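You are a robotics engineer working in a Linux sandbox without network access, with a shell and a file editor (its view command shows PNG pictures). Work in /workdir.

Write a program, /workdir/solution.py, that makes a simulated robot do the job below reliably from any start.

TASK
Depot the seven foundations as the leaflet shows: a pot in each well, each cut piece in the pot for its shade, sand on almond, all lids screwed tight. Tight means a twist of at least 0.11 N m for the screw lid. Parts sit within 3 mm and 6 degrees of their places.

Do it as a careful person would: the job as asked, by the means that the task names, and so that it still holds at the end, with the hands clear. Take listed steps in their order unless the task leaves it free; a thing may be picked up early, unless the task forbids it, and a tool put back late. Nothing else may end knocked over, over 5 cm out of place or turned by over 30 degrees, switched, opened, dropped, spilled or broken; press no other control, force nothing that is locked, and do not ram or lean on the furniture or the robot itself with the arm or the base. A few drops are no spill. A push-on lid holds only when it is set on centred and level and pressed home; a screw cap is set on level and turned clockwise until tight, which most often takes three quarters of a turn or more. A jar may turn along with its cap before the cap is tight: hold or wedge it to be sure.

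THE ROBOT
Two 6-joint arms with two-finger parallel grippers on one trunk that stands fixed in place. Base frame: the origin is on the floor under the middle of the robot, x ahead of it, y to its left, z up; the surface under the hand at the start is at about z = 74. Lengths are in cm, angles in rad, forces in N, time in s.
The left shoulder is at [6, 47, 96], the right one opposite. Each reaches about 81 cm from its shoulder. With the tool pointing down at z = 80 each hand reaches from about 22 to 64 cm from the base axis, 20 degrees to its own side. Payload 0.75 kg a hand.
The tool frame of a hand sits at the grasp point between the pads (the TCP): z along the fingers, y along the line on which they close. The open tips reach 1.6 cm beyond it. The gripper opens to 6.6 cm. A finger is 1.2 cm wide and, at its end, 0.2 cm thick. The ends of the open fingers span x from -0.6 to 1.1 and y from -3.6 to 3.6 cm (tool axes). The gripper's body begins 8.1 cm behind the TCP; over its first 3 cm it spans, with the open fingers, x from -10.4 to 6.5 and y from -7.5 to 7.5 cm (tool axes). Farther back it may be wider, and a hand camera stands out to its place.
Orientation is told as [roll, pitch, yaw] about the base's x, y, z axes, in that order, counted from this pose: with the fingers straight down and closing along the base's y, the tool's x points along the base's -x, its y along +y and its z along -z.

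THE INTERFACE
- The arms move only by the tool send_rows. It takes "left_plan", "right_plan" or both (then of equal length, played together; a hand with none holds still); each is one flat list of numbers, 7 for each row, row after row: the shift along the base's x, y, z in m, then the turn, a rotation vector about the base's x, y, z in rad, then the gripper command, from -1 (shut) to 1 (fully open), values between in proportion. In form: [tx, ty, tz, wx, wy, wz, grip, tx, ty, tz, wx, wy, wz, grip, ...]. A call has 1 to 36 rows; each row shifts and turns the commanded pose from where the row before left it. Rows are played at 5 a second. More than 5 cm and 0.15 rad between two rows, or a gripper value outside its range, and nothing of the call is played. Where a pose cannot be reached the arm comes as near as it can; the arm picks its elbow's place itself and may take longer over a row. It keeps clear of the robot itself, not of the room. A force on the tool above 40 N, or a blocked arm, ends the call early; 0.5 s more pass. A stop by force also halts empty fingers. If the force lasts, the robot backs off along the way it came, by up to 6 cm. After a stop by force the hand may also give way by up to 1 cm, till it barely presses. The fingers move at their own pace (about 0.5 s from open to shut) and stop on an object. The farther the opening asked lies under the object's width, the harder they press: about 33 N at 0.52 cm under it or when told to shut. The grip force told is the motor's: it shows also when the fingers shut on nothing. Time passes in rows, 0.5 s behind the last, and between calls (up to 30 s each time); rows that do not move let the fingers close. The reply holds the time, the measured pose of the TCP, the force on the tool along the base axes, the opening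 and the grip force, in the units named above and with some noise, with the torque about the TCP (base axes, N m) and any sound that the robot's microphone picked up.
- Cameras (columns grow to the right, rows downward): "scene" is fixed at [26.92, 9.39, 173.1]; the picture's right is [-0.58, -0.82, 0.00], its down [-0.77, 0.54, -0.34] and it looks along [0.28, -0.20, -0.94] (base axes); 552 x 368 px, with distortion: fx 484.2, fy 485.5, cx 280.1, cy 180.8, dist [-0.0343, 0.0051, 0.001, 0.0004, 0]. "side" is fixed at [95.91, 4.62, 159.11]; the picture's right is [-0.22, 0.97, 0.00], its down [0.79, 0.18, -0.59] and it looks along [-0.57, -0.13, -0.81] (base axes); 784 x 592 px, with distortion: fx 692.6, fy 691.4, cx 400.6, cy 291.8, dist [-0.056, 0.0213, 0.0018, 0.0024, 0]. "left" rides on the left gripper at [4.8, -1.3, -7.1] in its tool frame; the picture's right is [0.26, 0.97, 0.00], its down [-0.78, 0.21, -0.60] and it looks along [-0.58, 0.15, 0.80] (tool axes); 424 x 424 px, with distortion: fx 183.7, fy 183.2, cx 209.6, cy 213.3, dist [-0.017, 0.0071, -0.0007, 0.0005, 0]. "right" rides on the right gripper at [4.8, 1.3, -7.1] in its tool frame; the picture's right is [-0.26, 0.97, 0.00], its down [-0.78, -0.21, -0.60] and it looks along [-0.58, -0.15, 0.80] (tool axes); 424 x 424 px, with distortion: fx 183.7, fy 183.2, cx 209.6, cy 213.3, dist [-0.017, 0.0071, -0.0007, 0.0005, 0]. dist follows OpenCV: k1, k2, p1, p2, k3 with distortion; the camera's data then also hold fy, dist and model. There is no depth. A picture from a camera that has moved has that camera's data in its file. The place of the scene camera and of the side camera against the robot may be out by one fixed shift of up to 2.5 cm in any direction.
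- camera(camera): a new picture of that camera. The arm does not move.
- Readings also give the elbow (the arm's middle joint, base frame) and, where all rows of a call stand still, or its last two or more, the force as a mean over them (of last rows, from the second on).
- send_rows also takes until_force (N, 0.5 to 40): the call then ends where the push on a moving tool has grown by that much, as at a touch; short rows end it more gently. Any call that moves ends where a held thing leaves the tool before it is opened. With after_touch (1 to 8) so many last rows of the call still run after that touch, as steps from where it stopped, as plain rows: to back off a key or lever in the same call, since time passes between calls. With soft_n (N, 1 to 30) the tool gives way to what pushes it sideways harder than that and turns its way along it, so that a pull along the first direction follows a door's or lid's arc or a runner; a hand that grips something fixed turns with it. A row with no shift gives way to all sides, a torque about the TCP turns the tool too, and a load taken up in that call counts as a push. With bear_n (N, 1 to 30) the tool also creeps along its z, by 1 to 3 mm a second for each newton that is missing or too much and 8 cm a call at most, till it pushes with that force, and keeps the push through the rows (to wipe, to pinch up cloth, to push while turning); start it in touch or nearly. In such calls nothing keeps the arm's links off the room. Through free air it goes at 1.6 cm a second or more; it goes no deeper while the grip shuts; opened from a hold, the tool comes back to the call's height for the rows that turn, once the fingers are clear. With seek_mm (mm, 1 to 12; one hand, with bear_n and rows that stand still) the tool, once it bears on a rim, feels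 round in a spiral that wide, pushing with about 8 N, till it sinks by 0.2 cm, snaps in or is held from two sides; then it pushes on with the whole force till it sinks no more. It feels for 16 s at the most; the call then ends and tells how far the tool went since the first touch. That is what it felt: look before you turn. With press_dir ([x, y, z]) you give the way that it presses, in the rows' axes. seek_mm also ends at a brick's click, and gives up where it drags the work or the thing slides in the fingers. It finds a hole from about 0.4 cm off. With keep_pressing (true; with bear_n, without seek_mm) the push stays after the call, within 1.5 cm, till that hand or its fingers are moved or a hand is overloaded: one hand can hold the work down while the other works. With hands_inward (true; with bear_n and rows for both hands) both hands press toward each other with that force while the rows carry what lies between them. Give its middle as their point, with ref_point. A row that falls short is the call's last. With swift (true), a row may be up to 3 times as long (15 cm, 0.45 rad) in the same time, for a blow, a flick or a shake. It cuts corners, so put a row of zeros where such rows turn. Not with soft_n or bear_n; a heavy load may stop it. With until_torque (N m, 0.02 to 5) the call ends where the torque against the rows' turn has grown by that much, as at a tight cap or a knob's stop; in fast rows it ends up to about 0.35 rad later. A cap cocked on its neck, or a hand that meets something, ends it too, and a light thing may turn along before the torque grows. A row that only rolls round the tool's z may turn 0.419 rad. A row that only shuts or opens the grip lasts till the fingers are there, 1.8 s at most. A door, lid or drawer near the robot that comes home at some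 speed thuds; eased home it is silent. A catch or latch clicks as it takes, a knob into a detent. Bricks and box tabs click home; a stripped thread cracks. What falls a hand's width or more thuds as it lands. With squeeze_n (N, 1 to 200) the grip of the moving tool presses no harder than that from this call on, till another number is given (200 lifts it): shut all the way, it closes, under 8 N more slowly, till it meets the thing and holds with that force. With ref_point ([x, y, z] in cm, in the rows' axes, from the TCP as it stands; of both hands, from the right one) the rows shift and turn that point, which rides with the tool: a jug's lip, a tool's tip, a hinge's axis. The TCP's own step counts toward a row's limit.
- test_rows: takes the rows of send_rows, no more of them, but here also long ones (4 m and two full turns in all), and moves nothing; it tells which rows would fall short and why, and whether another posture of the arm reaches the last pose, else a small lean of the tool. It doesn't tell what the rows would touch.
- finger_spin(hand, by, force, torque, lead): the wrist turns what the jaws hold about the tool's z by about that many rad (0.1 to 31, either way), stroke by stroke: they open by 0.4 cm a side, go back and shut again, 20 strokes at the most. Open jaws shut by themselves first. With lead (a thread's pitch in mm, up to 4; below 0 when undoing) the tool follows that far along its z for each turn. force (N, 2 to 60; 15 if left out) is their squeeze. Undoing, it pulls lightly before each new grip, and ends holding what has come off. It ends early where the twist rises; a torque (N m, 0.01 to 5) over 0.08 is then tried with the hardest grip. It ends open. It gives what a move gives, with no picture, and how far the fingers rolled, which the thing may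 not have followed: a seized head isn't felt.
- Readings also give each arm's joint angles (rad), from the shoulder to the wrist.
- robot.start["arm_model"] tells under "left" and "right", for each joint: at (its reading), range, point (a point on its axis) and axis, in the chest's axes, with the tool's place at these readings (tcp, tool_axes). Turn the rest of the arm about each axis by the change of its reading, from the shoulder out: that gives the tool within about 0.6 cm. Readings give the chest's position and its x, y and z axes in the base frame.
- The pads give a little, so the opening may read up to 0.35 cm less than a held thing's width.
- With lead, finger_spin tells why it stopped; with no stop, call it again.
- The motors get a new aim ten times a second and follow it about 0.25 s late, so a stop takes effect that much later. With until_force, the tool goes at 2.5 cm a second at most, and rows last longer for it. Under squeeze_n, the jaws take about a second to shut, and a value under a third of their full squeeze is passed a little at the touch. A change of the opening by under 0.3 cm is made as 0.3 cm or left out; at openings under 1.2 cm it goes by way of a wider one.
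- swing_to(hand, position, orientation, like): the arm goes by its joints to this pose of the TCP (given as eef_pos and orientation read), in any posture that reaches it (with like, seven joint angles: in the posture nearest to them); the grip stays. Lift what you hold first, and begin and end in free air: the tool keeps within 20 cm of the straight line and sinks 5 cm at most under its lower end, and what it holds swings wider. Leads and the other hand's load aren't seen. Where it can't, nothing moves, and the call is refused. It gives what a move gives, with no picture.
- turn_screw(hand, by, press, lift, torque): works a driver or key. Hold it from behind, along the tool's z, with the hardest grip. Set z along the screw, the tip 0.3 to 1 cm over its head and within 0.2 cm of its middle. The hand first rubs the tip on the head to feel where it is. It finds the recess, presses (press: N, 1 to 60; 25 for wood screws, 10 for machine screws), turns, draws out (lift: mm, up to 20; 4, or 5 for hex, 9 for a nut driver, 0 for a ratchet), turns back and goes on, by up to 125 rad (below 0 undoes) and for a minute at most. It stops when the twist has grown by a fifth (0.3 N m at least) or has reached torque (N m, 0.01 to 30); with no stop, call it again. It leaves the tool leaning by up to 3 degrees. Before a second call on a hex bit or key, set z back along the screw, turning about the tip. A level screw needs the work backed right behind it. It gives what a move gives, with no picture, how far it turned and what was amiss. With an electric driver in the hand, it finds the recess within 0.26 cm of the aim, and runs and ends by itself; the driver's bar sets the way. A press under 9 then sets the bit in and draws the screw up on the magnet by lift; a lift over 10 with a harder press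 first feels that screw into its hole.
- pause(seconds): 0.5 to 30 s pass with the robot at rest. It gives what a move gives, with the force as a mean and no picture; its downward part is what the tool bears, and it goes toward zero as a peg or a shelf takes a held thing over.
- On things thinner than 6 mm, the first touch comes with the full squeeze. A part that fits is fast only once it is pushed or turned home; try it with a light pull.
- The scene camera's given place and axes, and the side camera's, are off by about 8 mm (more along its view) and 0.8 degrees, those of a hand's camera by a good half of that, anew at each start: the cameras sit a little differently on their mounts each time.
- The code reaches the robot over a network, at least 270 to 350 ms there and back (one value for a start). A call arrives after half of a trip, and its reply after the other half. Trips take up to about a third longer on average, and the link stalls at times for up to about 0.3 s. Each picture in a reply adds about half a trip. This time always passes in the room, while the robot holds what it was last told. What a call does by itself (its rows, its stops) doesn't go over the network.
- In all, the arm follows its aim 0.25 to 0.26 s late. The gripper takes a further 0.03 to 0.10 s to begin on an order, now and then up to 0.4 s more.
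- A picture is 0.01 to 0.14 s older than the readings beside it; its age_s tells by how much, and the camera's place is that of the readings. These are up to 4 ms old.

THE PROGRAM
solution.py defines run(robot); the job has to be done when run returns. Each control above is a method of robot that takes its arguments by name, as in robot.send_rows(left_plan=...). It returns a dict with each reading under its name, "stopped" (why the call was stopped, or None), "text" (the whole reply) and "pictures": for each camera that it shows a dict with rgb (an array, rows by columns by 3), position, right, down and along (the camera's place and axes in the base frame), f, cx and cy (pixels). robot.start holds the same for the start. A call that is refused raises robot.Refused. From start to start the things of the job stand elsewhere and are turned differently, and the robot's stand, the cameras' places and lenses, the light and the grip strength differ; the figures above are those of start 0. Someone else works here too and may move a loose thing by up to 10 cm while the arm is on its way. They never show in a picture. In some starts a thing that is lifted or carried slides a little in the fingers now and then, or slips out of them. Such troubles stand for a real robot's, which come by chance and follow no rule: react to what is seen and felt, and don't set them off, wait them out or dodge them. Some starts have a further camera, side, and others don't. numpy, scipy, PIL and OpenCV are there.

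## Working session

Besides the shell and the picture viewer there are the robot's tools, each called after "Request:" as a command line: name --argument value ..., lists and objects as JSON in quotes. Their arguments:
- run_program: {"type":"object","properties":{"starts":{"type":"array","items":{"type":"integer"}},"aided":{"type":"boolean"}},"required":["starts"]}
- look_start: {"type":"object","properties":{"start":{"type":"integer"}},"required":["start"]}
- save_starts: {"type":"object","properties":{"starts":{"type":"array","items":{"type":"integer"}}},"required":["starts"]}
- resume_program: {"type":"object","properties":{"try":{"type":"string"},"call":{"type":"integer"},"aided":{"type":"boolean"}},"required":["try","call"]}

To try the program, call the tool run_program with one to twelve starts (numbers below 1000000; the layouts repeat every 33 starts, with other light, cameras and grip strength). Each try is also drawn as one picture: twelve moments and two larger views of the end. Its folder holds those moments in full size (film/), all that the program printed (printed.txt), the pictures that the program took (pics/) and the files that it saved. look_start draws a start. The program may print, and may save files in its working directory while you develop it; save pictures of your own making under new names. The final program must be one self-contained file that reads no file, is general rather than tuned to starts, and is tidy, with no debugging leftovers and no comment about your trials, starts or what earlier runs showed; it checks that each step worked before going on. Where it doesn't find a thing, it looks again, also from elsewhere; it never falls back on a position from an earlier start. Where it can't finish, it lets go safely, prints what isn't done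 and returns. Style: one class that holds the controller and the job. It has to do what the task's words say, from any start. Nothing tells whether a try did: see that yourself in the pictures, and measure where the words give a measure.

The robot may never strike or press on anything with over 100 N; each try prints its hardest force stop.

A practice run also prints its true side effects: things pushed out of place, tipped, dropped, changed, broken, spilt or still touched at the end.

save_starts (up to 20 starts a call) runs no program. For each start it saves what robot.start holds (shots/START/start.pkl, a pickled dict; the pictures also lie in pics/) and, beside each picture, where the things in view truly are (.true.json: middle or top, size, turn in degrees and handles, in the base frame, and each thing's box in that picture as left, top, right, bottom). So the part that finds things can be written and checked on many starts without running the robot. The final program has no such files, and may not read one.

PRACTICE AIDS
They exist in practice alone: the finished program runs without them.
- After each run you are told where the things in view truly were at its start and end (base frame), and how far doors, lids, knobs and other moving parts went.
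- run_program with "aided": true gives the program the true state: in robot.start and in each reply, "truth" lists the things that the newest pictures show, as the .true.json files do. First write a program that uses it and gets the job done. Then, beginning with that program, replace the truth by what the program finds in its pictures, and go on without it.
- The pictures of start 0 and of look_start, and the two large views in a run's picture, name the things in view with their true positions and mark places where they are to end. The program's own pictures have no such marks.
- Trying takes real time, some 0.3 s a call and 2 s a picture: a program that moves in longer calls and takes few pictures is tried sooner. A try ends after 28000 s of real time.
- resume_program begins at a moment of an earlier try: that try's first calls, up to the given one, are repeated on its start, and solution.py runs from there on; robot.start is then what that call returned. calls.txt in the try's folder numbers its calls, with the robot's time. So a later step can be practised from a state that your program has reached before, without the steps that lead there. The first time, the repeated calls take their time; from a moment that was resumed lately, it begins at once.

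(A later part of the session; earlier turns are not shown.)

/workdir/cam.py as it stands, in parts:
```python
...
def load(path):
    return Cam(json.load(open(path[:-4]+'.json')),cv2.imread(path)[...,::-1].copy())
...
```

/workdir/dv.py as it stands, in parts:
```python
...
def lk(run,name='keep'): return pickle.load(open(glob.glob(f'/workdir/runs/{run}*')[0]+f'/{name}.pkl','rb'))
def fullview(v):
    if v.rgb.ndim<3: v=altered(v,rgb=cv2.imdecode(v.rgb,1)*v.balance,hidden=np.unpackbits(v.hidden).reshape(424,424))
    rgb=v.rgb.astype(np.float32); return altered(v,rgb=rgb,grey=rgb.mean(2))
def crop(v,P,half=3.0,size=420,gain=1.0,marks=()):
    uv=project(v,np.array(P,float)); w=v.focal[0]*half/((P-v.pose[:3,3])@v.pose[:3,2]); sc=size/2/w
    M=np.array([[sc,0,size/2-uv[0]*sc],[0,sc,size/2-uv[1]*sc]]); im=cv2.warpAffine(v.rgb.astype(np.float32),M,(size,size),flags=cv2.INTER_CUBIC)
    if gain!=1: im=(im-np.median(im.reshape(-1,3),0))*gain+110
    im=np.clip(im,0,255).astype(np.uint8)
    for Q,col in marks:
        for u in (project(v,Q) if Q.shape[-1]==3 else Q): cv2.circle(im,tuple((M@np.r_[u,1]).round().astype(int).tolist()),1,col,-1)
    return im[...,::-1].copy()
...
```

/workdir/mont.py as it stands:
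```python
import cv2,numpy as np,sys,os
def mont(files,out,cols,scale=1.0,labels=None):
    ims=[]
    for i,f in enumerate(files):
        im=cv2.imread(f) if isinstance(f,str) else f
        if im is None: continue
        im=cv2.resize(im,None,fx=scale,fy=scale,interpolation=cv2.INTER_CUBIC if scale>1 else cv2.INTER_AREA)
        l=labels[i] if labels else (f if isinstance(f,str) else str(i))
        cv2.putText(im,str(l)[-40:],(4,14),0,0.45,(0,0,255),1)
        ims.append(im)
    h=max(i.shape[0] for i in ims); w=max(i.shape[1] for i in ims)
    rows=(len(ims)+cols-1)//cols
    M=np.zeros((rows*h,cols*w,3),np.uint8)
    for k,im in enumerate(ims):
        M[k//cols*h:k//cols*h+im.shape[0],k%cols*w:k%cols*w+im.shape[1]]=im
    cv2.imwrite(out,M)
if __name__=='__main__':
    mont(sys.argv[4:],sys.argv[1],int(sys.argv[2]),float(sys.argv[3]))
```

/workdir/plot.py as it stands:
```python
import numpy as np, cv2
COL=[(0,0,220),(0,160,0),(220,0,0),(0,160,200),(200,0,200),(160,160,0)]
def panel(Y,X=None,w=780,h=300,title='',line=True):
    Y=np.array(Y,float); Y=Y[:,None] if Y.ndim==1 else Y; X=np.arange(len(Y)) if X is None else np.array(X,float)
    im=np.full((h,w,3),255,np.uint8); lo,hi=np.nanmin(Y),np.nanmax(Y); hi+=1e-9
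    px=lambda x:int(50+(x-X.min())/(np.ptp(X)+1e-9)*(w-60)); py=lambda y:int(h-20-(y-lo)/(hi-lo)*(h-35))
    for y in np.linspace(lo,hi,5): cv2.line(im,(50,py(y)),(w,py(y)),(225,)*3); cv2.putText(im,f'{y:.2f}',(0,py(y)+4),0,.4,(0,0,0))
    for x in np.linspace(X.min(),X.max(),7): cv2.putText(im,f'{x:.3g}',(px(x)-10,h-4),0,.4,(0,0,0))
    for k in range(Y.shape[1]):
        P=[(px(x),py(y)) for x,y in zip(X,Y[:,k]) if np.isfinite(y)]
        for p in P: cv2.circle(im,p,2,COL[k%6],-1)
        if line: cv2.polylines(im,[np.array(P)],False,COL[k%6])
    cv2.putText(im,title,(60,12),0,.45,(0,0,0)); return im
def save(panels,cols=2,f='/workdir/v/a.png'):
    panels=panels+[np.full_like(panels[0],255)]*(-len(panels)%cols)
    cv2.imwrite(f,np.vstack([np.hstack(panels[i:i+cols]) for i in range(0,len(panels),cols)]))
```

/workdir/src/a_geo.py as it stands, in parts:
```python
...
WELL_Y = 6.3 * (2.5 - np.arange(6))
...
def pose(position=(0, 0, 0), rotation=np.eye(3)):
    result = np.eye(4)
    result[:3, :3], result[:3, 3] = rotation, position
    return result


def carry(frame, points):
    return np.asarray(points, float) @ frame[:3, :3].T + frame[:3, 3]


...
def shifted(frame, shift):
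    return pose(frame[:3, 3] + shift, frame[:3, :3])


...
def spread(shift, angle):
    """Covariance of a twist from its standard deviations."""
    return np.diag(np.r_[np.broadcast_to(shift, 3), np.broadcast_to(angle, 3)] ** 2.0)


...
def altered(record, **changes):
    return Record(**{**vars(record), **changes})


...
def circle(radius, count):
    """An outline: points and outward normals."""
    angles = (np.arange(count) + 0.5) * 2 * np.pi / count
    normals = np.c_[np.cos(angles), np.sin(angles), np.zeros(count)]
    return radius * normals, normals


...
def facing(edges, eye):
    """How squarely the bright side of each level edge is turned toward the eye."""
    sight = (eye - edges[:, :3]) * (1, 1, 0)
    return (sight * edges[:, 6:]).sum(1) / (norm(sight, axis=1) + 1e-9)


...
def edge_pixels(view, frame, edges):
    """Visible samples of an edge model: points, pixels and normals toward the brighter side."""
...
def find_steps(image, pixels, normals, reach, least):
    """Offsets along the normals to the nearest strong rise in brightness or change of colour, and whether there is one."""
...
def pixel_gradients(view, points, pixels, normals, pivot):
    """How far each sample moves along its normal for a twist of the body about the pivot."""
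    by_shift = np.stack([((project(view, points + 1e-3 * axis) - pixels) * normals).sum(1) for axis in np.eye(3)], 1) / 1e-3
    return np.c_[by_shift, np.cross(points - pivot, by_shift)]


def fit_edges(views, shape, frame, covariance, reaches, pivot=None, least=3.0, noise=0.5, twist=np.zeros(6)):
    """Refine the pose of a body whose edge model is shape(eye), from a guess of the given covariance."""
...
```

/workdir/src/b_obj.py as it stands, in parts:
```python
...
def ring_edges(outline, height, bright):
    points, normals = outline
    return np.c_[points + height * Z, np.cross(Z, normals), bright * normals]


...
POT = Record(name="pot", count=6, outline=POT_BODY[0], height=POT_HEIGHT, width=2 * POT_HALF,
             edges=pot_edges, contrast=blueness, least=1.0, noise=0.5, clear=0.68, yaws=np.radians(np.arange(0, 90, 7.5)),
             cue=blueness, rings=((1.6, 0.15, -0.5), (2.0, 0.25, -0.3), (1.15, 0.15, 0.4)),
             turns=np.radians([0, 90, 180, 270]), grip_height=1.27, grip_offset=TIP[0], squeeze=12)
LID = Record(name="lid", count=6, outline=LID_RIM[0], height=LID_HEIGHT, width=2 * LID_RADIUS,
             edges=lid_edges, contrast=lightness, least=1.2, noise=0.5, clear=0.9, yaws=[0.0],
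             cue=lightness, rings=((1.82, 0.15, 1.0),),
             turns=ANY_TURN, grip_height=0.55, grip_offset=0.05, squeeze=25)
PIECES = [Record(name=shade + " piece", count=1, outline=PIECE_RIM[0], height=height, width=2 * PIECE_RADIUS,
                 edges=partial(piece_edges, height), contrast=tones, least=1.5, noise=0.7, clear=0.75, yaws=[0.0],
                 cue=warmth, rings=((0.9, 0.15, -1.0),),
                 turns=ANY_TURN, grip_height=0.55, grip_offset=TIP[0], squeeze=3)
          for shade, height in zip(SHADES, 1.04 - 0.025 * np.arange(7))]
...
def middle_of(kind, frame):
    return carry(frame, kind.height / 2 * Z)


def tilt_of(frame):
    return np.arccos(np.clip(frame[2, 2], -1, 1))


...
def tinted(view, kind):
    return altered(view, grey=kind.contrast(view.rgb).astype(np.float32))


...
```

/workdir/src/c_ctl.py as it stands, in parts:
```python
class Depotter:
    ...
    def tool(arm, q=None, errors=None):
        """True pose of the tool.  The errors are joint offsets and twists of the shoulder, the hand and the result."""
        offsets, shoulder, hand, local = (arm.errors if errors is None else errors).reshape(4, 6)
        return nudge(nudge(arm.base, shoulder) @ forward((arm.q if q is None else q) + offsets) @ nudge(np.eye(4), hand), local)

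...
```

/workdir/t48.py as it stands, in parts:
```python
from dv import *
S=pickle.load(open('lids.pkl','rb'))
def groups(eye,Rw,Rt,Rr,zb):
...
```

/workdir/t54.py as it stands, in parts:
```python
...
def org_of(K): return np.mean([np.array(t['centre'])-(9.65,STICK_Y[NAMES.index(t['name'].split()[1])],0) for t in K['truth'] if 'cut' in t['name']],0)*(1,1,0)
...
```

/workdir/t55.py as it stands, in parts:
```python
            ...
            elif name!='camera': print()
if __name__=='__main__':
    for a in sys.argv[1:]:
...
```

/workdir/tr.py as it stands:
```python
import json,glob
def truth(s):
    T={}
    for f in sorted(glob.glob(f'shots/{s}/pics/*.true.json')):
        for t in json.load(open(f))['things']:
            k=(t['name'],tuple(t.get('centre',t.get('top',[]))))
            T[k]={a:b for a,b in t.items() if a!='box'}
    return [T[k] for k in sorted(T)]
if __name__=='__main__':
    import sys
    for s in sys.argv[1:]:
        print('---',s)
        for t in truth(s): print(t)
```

View /workdir/v/a.png

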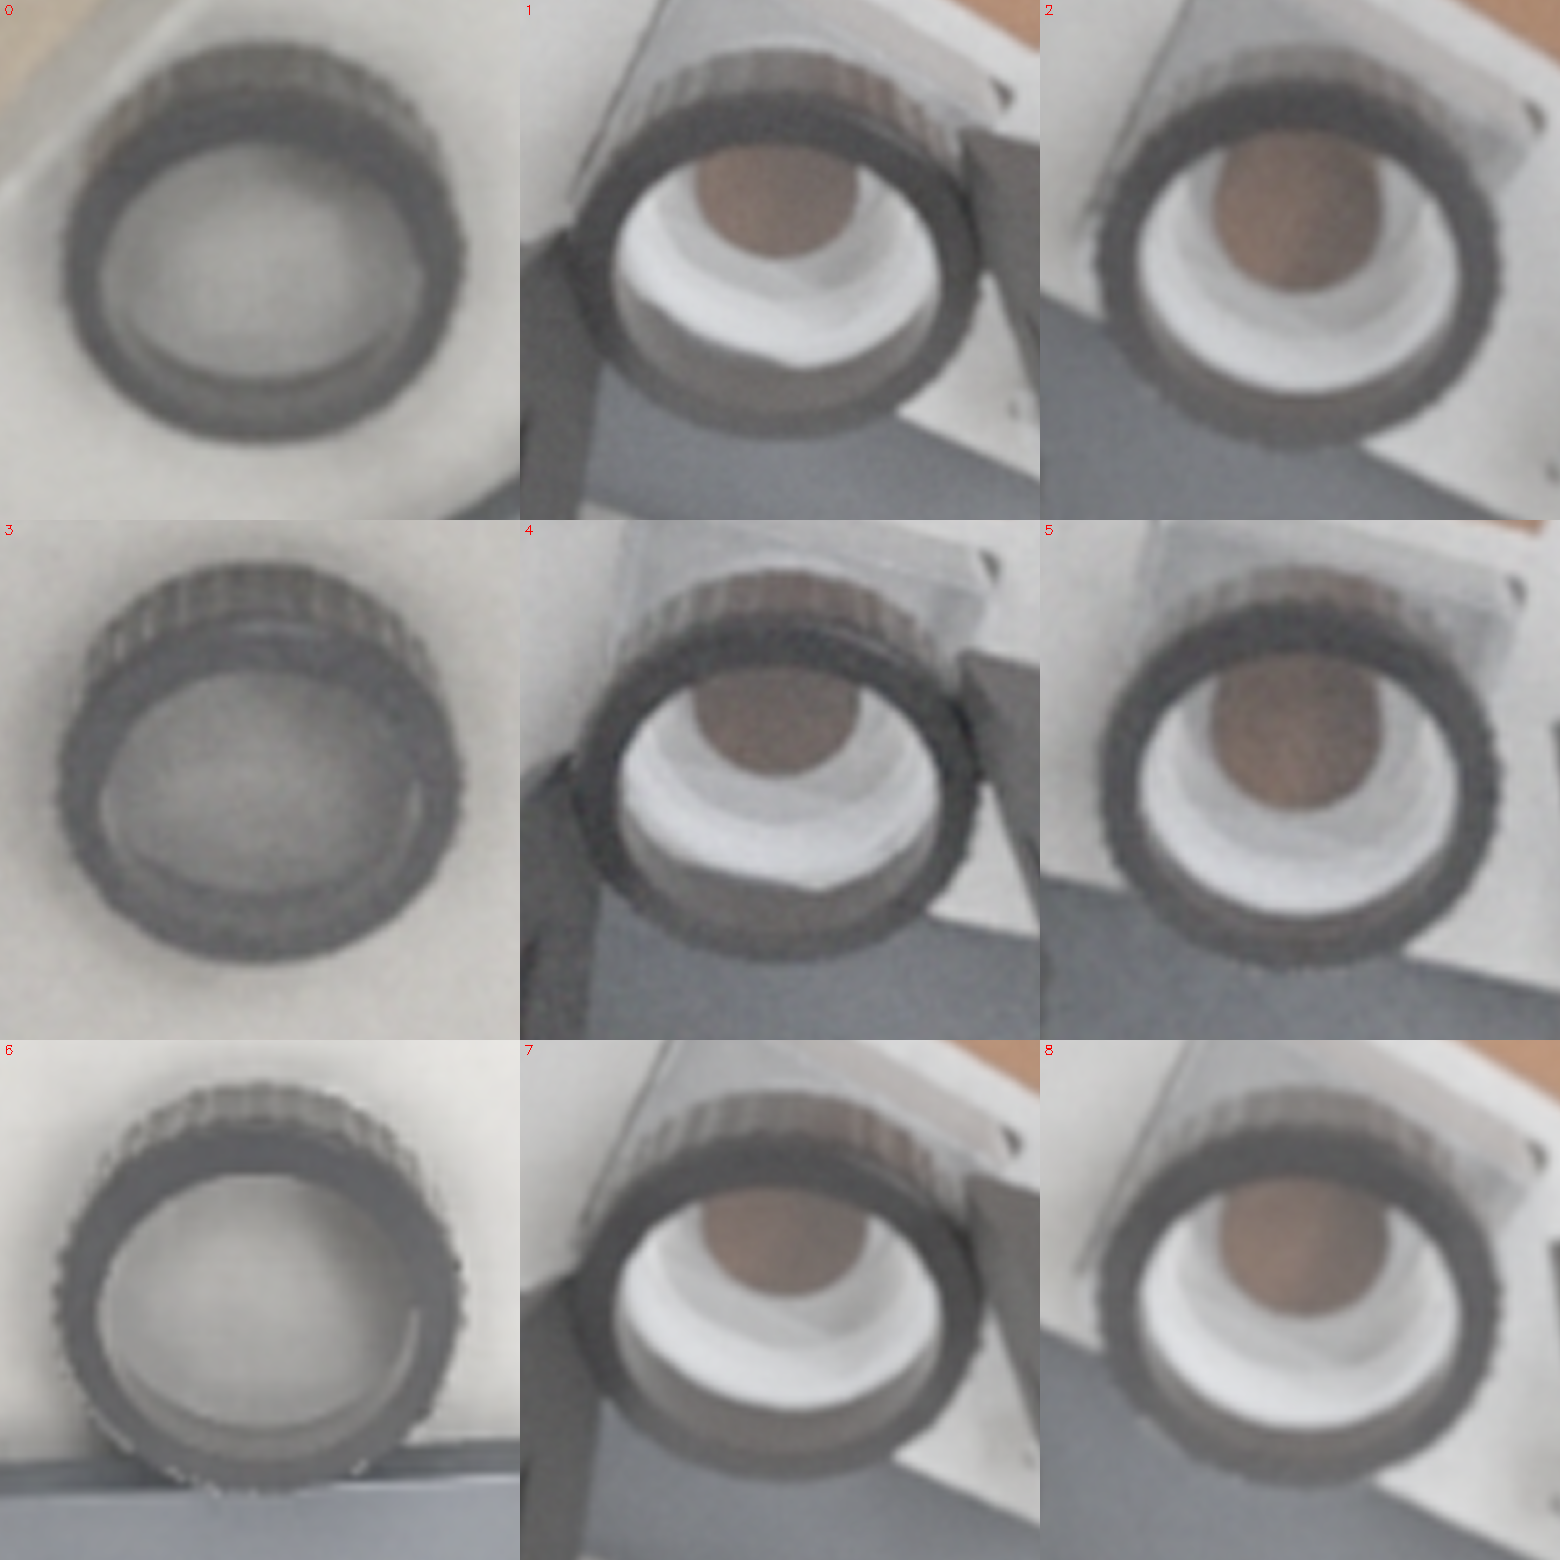

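```bash
cd /workdir && cat > cache.py <<'E'
from t54 import *
# collect notes of a run set into one list with run info
def notes(prefix):
    for d in sorted(glob.glob(f'runs/{prefix}*')):
        run=d.split('/')[1]; K=lk(run); org=org_of(K)
        for j,n in enumerate(K['notes']): yield run,org,j,n,K['notes']
def near(truth,word,p,org,r=1.2):
    c=[t for t in truth if word in t['name'] and norm(np.array(t['centre'][:2])-org[:2]-p[:2])<r]
    return c[0] if c else None
E
cat > t62.py <<'E'
from cache import *
import plot
def rings(eye,P):
    out=[]
    for g,(r,z,b) in enumerate(P):
        E=ring_edges(circle(r,72),z,b); f=facing(E*np.r_[np.ones(6),b,b,b],eye)
        keep={0:f>0.15,1:f<0,2:f>-2,3:f>0.3}[g]
        u=eye[:2]/norm(eye[:2]); ang=np.degrees(np.arctan2(np.cross(u,E[:,:2]),E[:,:2]@u))
        out.append(np.c_[E,np.full(len(E),g),ang][keep])
    return np.concatenate(out)
P=[(1.83,0.09,1),(1.76,1.1,1),(1.39,1.1,-1),(1.83,0.95,1)]
D=[]
for run,org,j,(l,v,k,T,n),N in notes('026'):
    if k!='lid' or l not in('sight','rest'): continue
    t=near(v.truth,'lid',T[:3,3],org)
    if l=='sight':
        if tilt_of(T)>0.03: continue
        z=74.8 if T[2,3]>74.5 else 74.0; grp='mat' if z>74.5 else 'table'
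    else:
        if not t or t['tilt'] or t['centre'][2] not in(77.8,77.5): continue
        z=77.23 if t['centre'][2]==77.8 else 76.93; grp='eng' if z>77 else 'tight'
    v=tinted(fullview(v),LID); eye=v.pose[:3,3]; F=pose(eye+(middle_of(LID,T)-eye)*(z+.55-eye[2])/(middle_of(LID,T)[2]-eye[2])-.55*Z)
    F=fit_edges([v],lambda e:(lambda E:E[E[:,9]<3,:9])(rings(e,P)),F,spread((.1,.1,1e-4),1e-5),(2,1.5),least=1.2).pose
    E=rings(carry(inv(F),eye),P); pts,pix,nr,seen=edge_pixels(v,F,E[:,:9]); off,ok=find_steps(v.grey,pix,nr,1.5,1.2); E=E[seen]
    G=pixel_gradients(v,pts,pix,nr,F[:3,3]); rad=E[:,:3]*(1,1,0); rad/=norm(rad,axis=1,keepdims=True)
    D.append(dict(grp=grp,run=run,G=G[ok],off=off[ok],ring=E[ok,9],ang=E[ok,10],dr=(G[:,:3]*rad).sum(1)[ok],lean=np.arccos(-v.tool[2,2])))
pickle.dump(D,open('lids.pkl','wb'))
np.set_printoptions(precision=2)
bins=np.array([0,30,60,90,120,150,180])
for grp in('table','mat','eng','tight'):
    S=[d for d in D if d['grp']==grp]; print(grp,len(S))
    c={k:np.concatenate([d[k] for d in S]) for k in('off','ring','ang','dr')}
    for g in range(4):
        m=c['ring']==g; r=c['off']/c['dr']*10
        print('  ring',g,' '.join(f"{np.median(r[s]):5.2f}±{1.48*np.median(np.abs(r[s]-np.median(r[s]))):.2f}({s.sum()/len(S):4.1f})" if s.sum()>5 else ' '*16 for a,b in zip(bins,bins[1:]) for s in [m&(abs(c['ang'])>=a)&(abs(c['ang'])<b)]))
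E
python t62.py 2>&1 | grep -v Warn
```

```text
  u=eye[:2]/norm(eye[:2]); ang=np.degrees(np.arctan2(np.cross(u,E[:,:2]),E[:,:2]@u))
table 23
  ring 0  0.26±0.10(10.1)  0.21±0.19( 8.6)  0.02±0.30( 0.4)                                                   
  ring 1                                    0.60±0.25( 3.6)  0.25±0.22( 9.6)  0.15±0.18(10.5)  0.19±0.15( 9.8)
  ring 2  0.03±0.09(11.0)  0.07±0.10(10.6)  0.30±0.26( 9.7)  0.37±0.13( 9.7)  0.24±0.18( 9.7)  0.15±0.18( 9.0)
  ring 3 -0.01±0.14(10.6)  0.00±0.17( 7.7)                                                                    
mat 67
  ring 0  0.11±0.18( 8.7)  0.08±0.23( 7.5)  0.02±0.44( 0.6)                                                   
  ring 1                                    0.39±0.51( 3.2)  0.31±0.48( 7.8)  0.16±0.36( 9.0)  0.15±0.42( 9.2)
  ring 2 -0.08±0.18( 8.2) -0.02±0.13( 8.2)  0.19±0.27( 8.0)  0.22±0.29( 7.8)  0.04±0.38( 6.7) -0.12±0.35( 7.0)
  ring 3 -0.02±0.19( 7.5)  0.02±0.27( 5.9)                                                                    
eng 62
  ring 0  0.06±0.11( 8.8)  0.06±0.22( 6.1)  0.06±0.28( 0.5)                                                   
  ring 1                                    0.51±0.30( 5.3)  0.40±0.34( 7.5)  0.25±0.30( 8.5)  0.29±0.28( 9.7)
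  ring 2  0.01±0.15( 9.7)  0.12±0.17( 9.4)  0.14±0.20( 8.7)  0.02±0.38( 7.2)  0.06±0.12( 5.3)  0.01±0.16( 6.1)
  ring 3 -0.19±0.19( 9.5) -0.07±0.23( 6.6)                                                                    
tight 31
  ring 0  0.04±0.09(11.0)  0.06±0.17( 8.1)  0.10±0.37( 0.5)                                                   
  ring 1                                    0.61±0.20( 5.0)  0.34±0.20( 9.6)  0.26±0.18( 9.7)  0.33±0.22(10.6)
  ring 2 -0.08±0.13(10.5)  0.16±0.14(10.7)  0.20±0.14(10.4) -0.29±0.39( 7.3) -1.11±0.30( 3.6) -0.43±0.82( 2.2)
  ring 3 -0.22±0.16( 9.9) -0.08±0.22( 7.4)                                                                    
```

```bash
cd /workdir && cat > t63.py <<'E'
from cache import *
import warnings; warnings.simplefilter('ignore')
V=[]
for run,org,j,(l,v,k,T,n),N in notes('026'):
    if k!='lid' or l not in('sight','rest','hover'): continue
    t=near(v.truth,'lid',T[:3,3],org)
    if l=='sight':
        if tilt_of(T)>0.03: continue
        z=74.8 if T[2,3]>74.5 else 74.0; grp='mat' if z>74.5 else 'table'
    elif l=='hover':
        if not t or t['tilt']>1: continue
        z=(t['centre'][2]+sum(t['foot_top_z']))/3-.55; grp='held'
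    else:
        if not t or t['tilt'] or t['centre'][2] not in(77.8,77.5): continue
        z=77.23 if t['centre'][2]==77.8 else 76.93; grp='eng' if z>77 else 'tight'
    v=tinted(fullview(v),LID); v.rgb=None; v.truth=None; eye=v.pose[:3,3]; F=pose(eye+(middle_of(LID,T)-eye)*(z+.55-eye[2])/(middle_of(LID,T)[2]-eye[2])-.55*Z)
    V.append((grp,run,v,F))
pickle.dump(V,open('lids.pkl','wb'))
E
python t63.py; cat > t64.py <<'E'
from dv import *
V=pickle.load(open('lids.pkl','rb'))
def rings(eye,P):
    out=[]
    for g,(r,z,b,lo,hi) in enumerate(P):
        E=ring_edges(circle(r,64),z,b); f=facing(E,eye)*b
        out.append(np.c_[E,np.full(len(E),g)][(f>lo)&(f<hi)])
    return np.concatenate(out)
def calib(P,freez=(1,3)):
  P=[list(p) for p in P]; zs={'eng':0,'tight':0}
  for it in range(3):
    n=2*len(P)+2; H=np.zeros((n,n)); g=np.zeros(n)
    for grp,run,v,F in V:
        if grp=='held': continue
        F=shifted(F,zs.get(grp,0)*Z); eye=v.pose[:3,3]
        F=fit_edges([v],lambda e:rings(e,P)[:,:9],F,spread((.1,.1,.03),1e-5),(2,1.5),least=1.2,twist=np.zeros(6)); dz=F.twist[2]; F=F.pose
        E=rings(carry(inv(F),eye),P); pts,pix,nr,seen=edge_pixels(v,F,E[:,:9]); off,ok=find_steps(v.grey,pix,nr,1.5,1.2); E=E[seen]
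        G=pixel_gradients(v,pts,pix,nr,F[:3,3])[:,:3]; rad=E[:,:3]*(1,1,0); rad/=norm(rad,axis=1,keepdims=True); one=np.eye(len(P))[E[:,9].astype(int)]
        A=np.c_[G,one*(G*rad).sum(1)[:,None],one*G[:,2:],G[:,2]*(grp=='eng'),G[:,2]*(grp=='tight')]; w=ok/(1+(off/.45)**2)**2/.25
        h=A.T@(A*w[:,None]); b=A.T@(w*off); h[2,2]+=1/.03**2; b[2]-=dz/.03**2; h[:2,:2]+=np.eye(2)
        S=inv(h[:3,:3]); H+=h[3:,3:]-h[3:,:3]@S@h[:3,3:]; g+=b[3:]-h[3:,:3]@S@b[:3]
    pr=np.r_[[1e-2]*len(P),[1e-2 if i in freez else 1e9 for i in range(len(P))],1,1]
    x=np.linalg.solve(H+np.diag(pr),g)
    for i,p in enumerate(P): p[0]+=x[i]; p[1]+=x[len(P)+i]
    zs['eng']+=x[-2]; zs['tight']+=x[-1]
  print([np.round(p[:2],3).tolist() for p in P],zs); return P
def test(P):
    R=[]
    for grp,run,v,F in V:
        f=fit_edges([v],lambda e:rings(e,P)[:,:9],F,spread(.3,1e-5),(2,1.5,1.5),least=1.2); R.append((grp,run,f.twist[2]*10,f.share))
    for grp in('table','mat','eng','tight','held'):
        z=np.array([r[2] for r in R if r[0]==grp]); print(f"  {grp} {len(z)} z {np.median(z):.2f} ±{1.48*np.median(abs(z-np.median(z))):.2f} sd {z.std():.2f} share {np.mean([r[3] for r in R if r[0]==grp]):.2f}",np.array([np.median([r[2] for r in R if r[0]==grp and r[1]==run] or [np.nan]) for run in sorted({r[1] for r in R})]).round(1))
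if __name__=='__main__':
  for P in ([(1.83,.09,1,.15,2),(1.83,1.03,1,-2,.1),(1.40,1.1,-1,-.2,2)],[(1.83,.09,1,.15,2),(1.83,1.03,1,-2,.1),(1.40,1.1,-1,-.2,2),(1.83,.95,1,.3,2)],[(1.83,.09,1,.15,2),(1.83,1.03,1,-2,.1),(1.40,1.1,-1,-2,2)]):
    P=calib(P); test(P)
E
python t64.py
```

```text
[[1.86, 0.09], [1.836, 0.995], [1.413, 1.1]] {'eng': np.float64(0.03649652953821175), 'tight': np.float64(0.007471848828670432)}
  table 23 z -0.01 ±0.53 sd 0.42 share 0.86 [-0.4 -0.  -0.2  0.4 -0.3  0.   0.7 -0.1  0.4  0.5  0.1 -0.4]
  mat 67 z -0.02 ±1.24 sd 1.03 share 0.66 [-0.8 -0.   0.7 -0.6  0.2  0.4 -0.  -0.2 -0.1 -0.6  0.2 -0.4]
  eng 62 z 0.25 ±0.65 sd 0.71 share 0.75 [ 0.1  0.6  0.4  0.6  0.1  0.3 -0.1  1.  -0.1  0.3  0.1  0. ]
  tight 31 z 0.12 ±0.41 sd 0.44 share 0.87 [ 0.2  0.3  0.1  0.5 -0.3  0.  -0.2  0.6  0.2  0.1 -0.6  0.2]
  held 32 z 0.89 ±0.47 sd 0.46 share 0.89 [1.1 0.3 1.1 1.  0.5 0.6 0.4 1.2 1.  0.8 0.2 0.7]
[[1.86, 0.09], [1.835, 0.996], [1.414, 1.1], [1.838, 0.938]] {'eng': np.float64(0.027536228703654714), 'tight': np.float64(0.0008389095999506528)}
  table 23 z -0.08 ±0.53 sd 0.42 share 0.86 [-0.5 -0.  -0.2  0.3 -0.3  0.   0.7 -0.1  0.4  0.6  0.1 -0.5]
  mat 67 z 0.02 ±1.18 sd 0.98 share 0.65 [-0.5  0.   0.7 -0.6  0.2  0.3 -0.2 -0.2 -0.  -0.6  0.3  0.1]
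  eng 62 z 0.13 ±0.66 sd 0.90 share 0.72 [-0.1  0.2  0.4  0.5 -0.4  0.1 -0.1  1.   0.2  0.1 -0.1 -0.5]
  tight 31 z 0.07 ±0.47 sd 0.45 share 0.86 [ 0.2  0.3  0.1  0.4 -0.3  0.  -0.4  0.5  0.2 -0.  -0.7  0.1]
  held 32 z 0.87 ±0.46 sd 0.46 share 0.86 [1.  0.3 1.1 0.9 0.5 0.7 0.4 1.2 0.9 0.8 0.1 0.7]
[[1.85, 0.09], [1.833, 1.016], [1.406, 1.1]] {'eng': np.float64(0.019527746965410545), 'tight': np.float64(-0.004640920918171778)}
  table 23 z 0.12 ±0.42 sd 0.46 share 0.84 [-0.2  0.1 -0.2  0.4  0.1  0.   1.4 -0.1  0.4  0.6  0.4 -0.1]
  mat 67 z -0.23 ±1.09 sd 1.02 share 0.62 [-0.5 -0.2  0.5 -0.4  0.4 -0.  -0.5 -0.3 -0.1 -0.7  0.3 -0.7]
  eng 62 z 0.03 ±0.68 sd 0.93 share 0.66 [ 0.   0.2  0.2  0.5 -0.3 -0.  -0.1  1.  -0.1 -0.1 -0.  -0.2]
  tight 31 z 0.07 ±0.39 sd 0.41 share 0.71 [ 0.1  0.3  0.1  0.4 -0.4  0.  -0.4  0.2  0.1 -0.  -0.8  0.1]
  held 32 z 0.73 ±0.42 sd 0.42 share 0.90 [1.  0.2 0.8 1.1 0.5 0.1 0.5 1.  0.7 0.7 0.5 0.8]
```

```bash
cd /workdir && cat > t65.py <<'E'
from cache import *
import collections
R=collections.defaultdict(list)
for run,org,j,(l,v,k,T,n),N in notes('026'):
    if not hasattr(v,'fit') or l=='survey' or not k: continue
    kk=k.split()[-1]; key=(kk,N[j-2][0],N[j-1][0],l)
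    t=near(v.truth,k.split()[0],T[:3,3],org); kind={'pot':POT,'lid':LID}.get(kk) or PIECES[NAMES.index(k.split()[0])]
    dz=np.nan if not t or t['tilt']>3 else (middle_of(kind,T)[2]-(t['centre'][2]+sum(t['foot_top_z']))/3)*10
    R[key].append((*(-v.fit.twist[:3]*10),v.fit.matched,v.pose[2,3],dz))
for key,r in sorted(R.items()):
    r=np.array(r)
    if len(r)>20: print(key,len(r),'median',np.nanmedian(r,0),'mad',1.48*np.nanmedian(abs(r-np.nanmedian(r,0)),0))
E
python t65.py 2>&1 | grep -v -i warn
```

```text
  if len(r)>20: print(key,len(r),'median',np.nanmedian(r,0),'mad',1.48*np.nanmedian(abs(r-np.nanmedian(r,0)),0))
('lid', 'hold', 'hold', 'hold') 73 median [ -0.07  -0.04   0.01 104.    86.87   1.48] mad [ 0.17  0.13  0.18 25.16  0.86  0.57]
('lid', 'hover', 'open', 'rest') 73 median [  0.06  -0.09   0.24 130.    88.35   1.37] mad [ 0.32  0.16  0.2  31.08  0.74  0.42]
('lid', 'open', 'rest', 'rest') 69 median [ -0.11  -0.32   0.17 143.    87.83  -0.96] mad [ 0.46  0.45  0.47 26.64  0.88  3.29]
('lid', 'rest', 'rest', 'rest') 79 median [ -0.63  -0.35   0.1  132.    87.94   1.18] mad [ 0.7   0.7   0.46 25.16  1.02  0.45]
('lid', 'rest', 'rest', 'sight') 58 median [-0.1   0.42 -0.14 56.   85.66  0.67] mad [ 0.24  0.56  0.58 51.06  0.91  0.52]
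('lid', 'rest', 'sight', 'hold') 51 median [ -0.46  -0.52   0.14 104.    88.18   1.43] mad [ 0.86  0.69  0.61 37.    0.84  0.34]
('lid', 'sight', 'hold', 'hold') 73 median [ -0.08  -0.01   0.06 107.    87.44   1.42] mad [ 0.2   0.19  0.17 26.64  0.73  0.51]
('lid', 'tour', 'tour', 'sight') 26 median [ -0.3   -0.04   0.12 138.    85.74   0.89] mad [ 0.37  0.19  0.44 43.66  1.31  0.2 ]
('piece', 'hold', 'hold', 'hold') 83 median [-0.01  0.02  0.16 69.   84.79  0.21] mad [ 0.18  0.17  0.29 20.72  1.17  0.83]
('piece', 'hold', 'open', 'placed') 83 median [ 0.33  0.03  0.04 96.   87.82  0.13] mad [ 0.19  0.2   0.3  22.2   1.35  0.13]
('piece', 'open', 'placed', 'sight') 83 median [ 0.22 -0.23 -0.13 98.   90.95  0.  ] mad [ 0.31  0.36  0.28 19.24  1.26  0.79]
('piece', 'placed', 'sight', 'hold') 78 median [ 0.56 -0.07 -0.32 74.5  86.62  0.39] mad [ 0.28  0.42  0.44 22.94  1.3   0.53]
('piece', 'sight', 'hold', 'hold') 83 median [ 0.03 -0.02  0.07 71.   85.52  0.39] mad [ 0.24  0.18  0.31 20.72  1.23  0.64]
('pot', 'open', 'placed', 'sight') 60 median [-0.02 -0.03 -0.21 64.5  87.47 -0.38] mad [ 0.65  0.32  0.33 84.36  1.06  0.36]
('pot', 'over', 'open', 'placed') 72 median [  0.47  -0.18   0.19 145.    87.48   0.2 ] mad [ 0.34  0.33  0.32 32.56  1.04  0.01]
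('pot', 'placed', 'sight', 'hold') 57 median [ 0.   -0.04  0.   24.   85.71 -0.34] mad [ 0.18  0.17  0.19 35.52  1.12  0.47]
('pot', 'sight', 'hold', 'over') 73 median [  0.32  -0.24  -0.4  127.    86.22    nan] mad [ 0.62  0.49  0.3  28.12  1.13   nan]
```

```bash
cd /workdir && cat > t66.py <<'E'
from t64 import *
P=[(1.855,.09,1,.15,2),(1.835,1.0,1,-2,.1),(1.413,1.1,-1,-.2,2)]
def fit(v,F,bias,gamma=1):
    if gamma!=1: v=altered(v,grey=(100*(np.maximum(v.grey,0)/100)**gamma/gamma).astype(np.float32))
    F0=F; F=fit_edges([v],lambda e:rings(e,P)[:,:9],F,spread(.3,1e-5),(2,1.5,1.5),least=1.2).pose
    E=rings(carry(inv(F),v.pose[:3,3]),P); pts,pix,nr,seen=edge_pixels(v,F,E[:,:9]); off,ok=find_steps(v.grey,pix,nr,1.5,1.2)
    A=np.c_[pixel_gradients(v,pts,pix,nr,F[:3,3])[:,:3],np.ones(len(off))]; x=np.zeros(4)
    for _ in range(5):
        w=ok/(1+((off-A@x)/.45)**2)**2/.25; x=np.linalg.solve(A.T@(A*w[:,None])+np.diag([1,1,1,1/bias**2]),A.T@(w*off))
    return (F[2,3]-F0[2,3]+x[2])*10,x[3]
runs=sorted({r[1] for r in V})
for bias,gamma in ((1e-3,1),(1,1),(1e-3,2.2),(1,2.2)):
    R=[(grp,run,*fit(v,F,bias,gamma)) for grp,run,v,F in V if grp!='mat']; print(bias,gamma)
    for grp in('table','eng','tight','held'):
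        z=np.array([r[2] for r in R if r[0]==grp]); print(f"  {grp:5s} z {np.median(z):5.2f} ±{1.48*np.median(abs(z-np.median(z))):.2f} sd {z.std():.2f}",*[np.array([np.median([r[c] for r in R if r[0]==grp and r[1]==run] or [np.nan]) for run in runs]).round(c-1) for c in(2,3)])
E
python t66.py
```

```text
0.001 1
  table z  0.00 ±0.50 sd 0.42 [-0.5  0.1 -0.2  0.4 -0.3  0.   0.7 -0.2  0.5  0.5  0.2 -0.5] [0. 0. 0. 0. 0. 0. 0. 0. 0. 0. 0. 0.]
  eng   z  0.25 ±0.62 sd 0.72 [ 0.1  0.5  0.5  0.6  0.   0.7 -0.1  1.   0.1  0.1  0.   0. ] [-0.  0.  0. -0.  0. -0. -0.  0.  0. -0. -0. -0.]
  tight z  0.11 ±0.40 sd 0.45 [ 0.3  0.4  0.1  0.4 -0.3  0.1 -0.2  0.7  0.3  0.1 -0.6  0.2] [-0.  0.  0. -0. -0.  0. -0.  0.  0. -0. -0. -0.]
  held  z  0.87 ±0.52 sd 0.46 [1.  0.3 1.2 0.9 0.5 0.7 0.5 1.3 1.  0.9 0.2 0.7] [-0. -0.  0. -0. -0. -0. -0.  0. -0. -0. -0. -0.]
1 1
  table z -0.23 ±0.50 sd 0.43 [-0.6 -0.1 -0.4  0.1 -0.6 -0.2  0.5 -0.4  0.1  0.3  0.1 -0.6] [0.04 0.08 0.11 0.1  0.11 0.07 0.05 0.1  0.18 0.11 0.02 0.05]
  eng   z  0.32 ±0.59 sd 0.66 [0.2 0.5 0.6 0.7 0.1 0.8 0.1 0.8 0.1 0.3 0.2 0.2] [-0.09  0.01  0.02 -0.04  0.01 -0.03 -0.07  0.1   0.04 -0.07 -0.09 -0.07]
  tight z  0.15 ±0.38 sd 0.40 [ 0.4  0.3 -0.1  0.5 -0.2  0.2  0.1  0.4  0.2  0.2 -0.2  0.3] [-0.05  0.05  0.1  -0.04 -0.01  0.   -0.11  0.12  0.03 -0.07 -0.13 -0.05]
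  held  z  0.99 ±0.42 sd 0.45 [1.4 0.4 1.1 1.  0.5 0.8 0.6 1.2 0.9 1.  0.4 0.9] [-0.13 -0.01  0.06 -0.09 -0.   -0.04 -0.07  0.04 -0.03 -0.11 -0.11 -0.04]
0.001 2.2
  table z  0.65 ±0.53 sd 0.48 [0.3 0.5 0.1 1.  0.5 0.8 1.8 0.1 0.9 1.  1.  0.5] [0. 0. 0. 0. 0. 0. 0. 0. 0. 0. 0. 0.]
  eng   z  0.60 ±0.55 sd 0.61 [0.5 0.8 0.6 0.8 0.4 1.1 0.3 1.2 0.4 1.2 0.5 0.5] [0. 0. 0. 0. 0. 0. 0. 0. 0. 0. 0. 0.]
  tight z  0.50 ±0.34 sd 0.37 [0.7 0.7 0.3 1.  0.3 0.6 0.4 0.8 0.7 0.5 0.1 0.7] [0. 0. 0. 0. 0. 0. 0. 0. 0. 0. 0. 0.]
  held  z  1.02 ±0.53 sd 0.48 [1.4 0.4 1.3 1.2 0.6 0.5 0.7 1.3 1.  0.9 0.5 1. ] [0. 0. 0. 0. 0. 0. 0. 0. 0. 0. 0. 0.]
1 2.2
  table z  0.13 ±0.46 sd 0.47 [-0.2  0.1 -0.2  0.4 -0.4  0.2  1.1 -0.2  0.3  0.5  0.6 -0. ] [0.23 0.15 0.15 0.19 0.24 0.2  0.22 0.14 0.27 0.22 0.15 0.18]
  eng   z  0.31 ±0.54 sd 0.54 [ 0.3  0.5  0.6  0.6  0.   0.7 -0.1  0.8  0.   0.7  0.2  0.2] [ 0.09  0.16 -0.01  0.19  0.15  0.15  0.15  0.18  0.16  0.16  0.16  0.17]
  tight z  0.08 ±0.34 sd 0.42 [ 0.3  0.3 -0.1  0.7 -0.4  0.2  0.1  0.3  0.2  0.2 -0.2  0.2] [0.18 0.2  0.19 0.14 0.2  0.2  0.12 0.2  0.21 0.19 0.13 0.19]
  held  z  0.82 ±0.49 sd 0.48 [1.3 0.2 1.1 1.  0.3 0.3 0.6 1.2 0.9 0.8 0.3 0.8] [0.08 0.19 0.1  0.1  0.2  0.18 0.1  0.12 0.14 0.11 0.16 0.14]
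```

```bash
cd /workdir && cat > t67.py <<'E'
from t54 import *
ims=[]
for run in sys.argv[1:]:
    K=lk(run); N=K['notes']
    j=[j for j,n in enumerate(N) if n[0]=='placed' and n[2]=='toffee piece'][0]
    S=[[n for n in N if n[0]=='placed' and n[2]=='pot'][2],N[j-4],N[j-2],N[j]]
    for l,v,k,T,n in S:
        v=fullview(v); P=np.array([0,WELL_Y[3],77.0]); im=crop(v,P,2.7,400).astype(np.float32)
        m=np.percentile(im[120:280,120:280].reshape(-1,3),70,axis=0)
        ims.append(np.clip((im-m)*2.5+170,0,255).astype(np.uint8))
mont(ims,'v/a.png',4)
E
python t67.py 026_start101 026_start107 026_start112 026_start105
```

```text
(no output)
```

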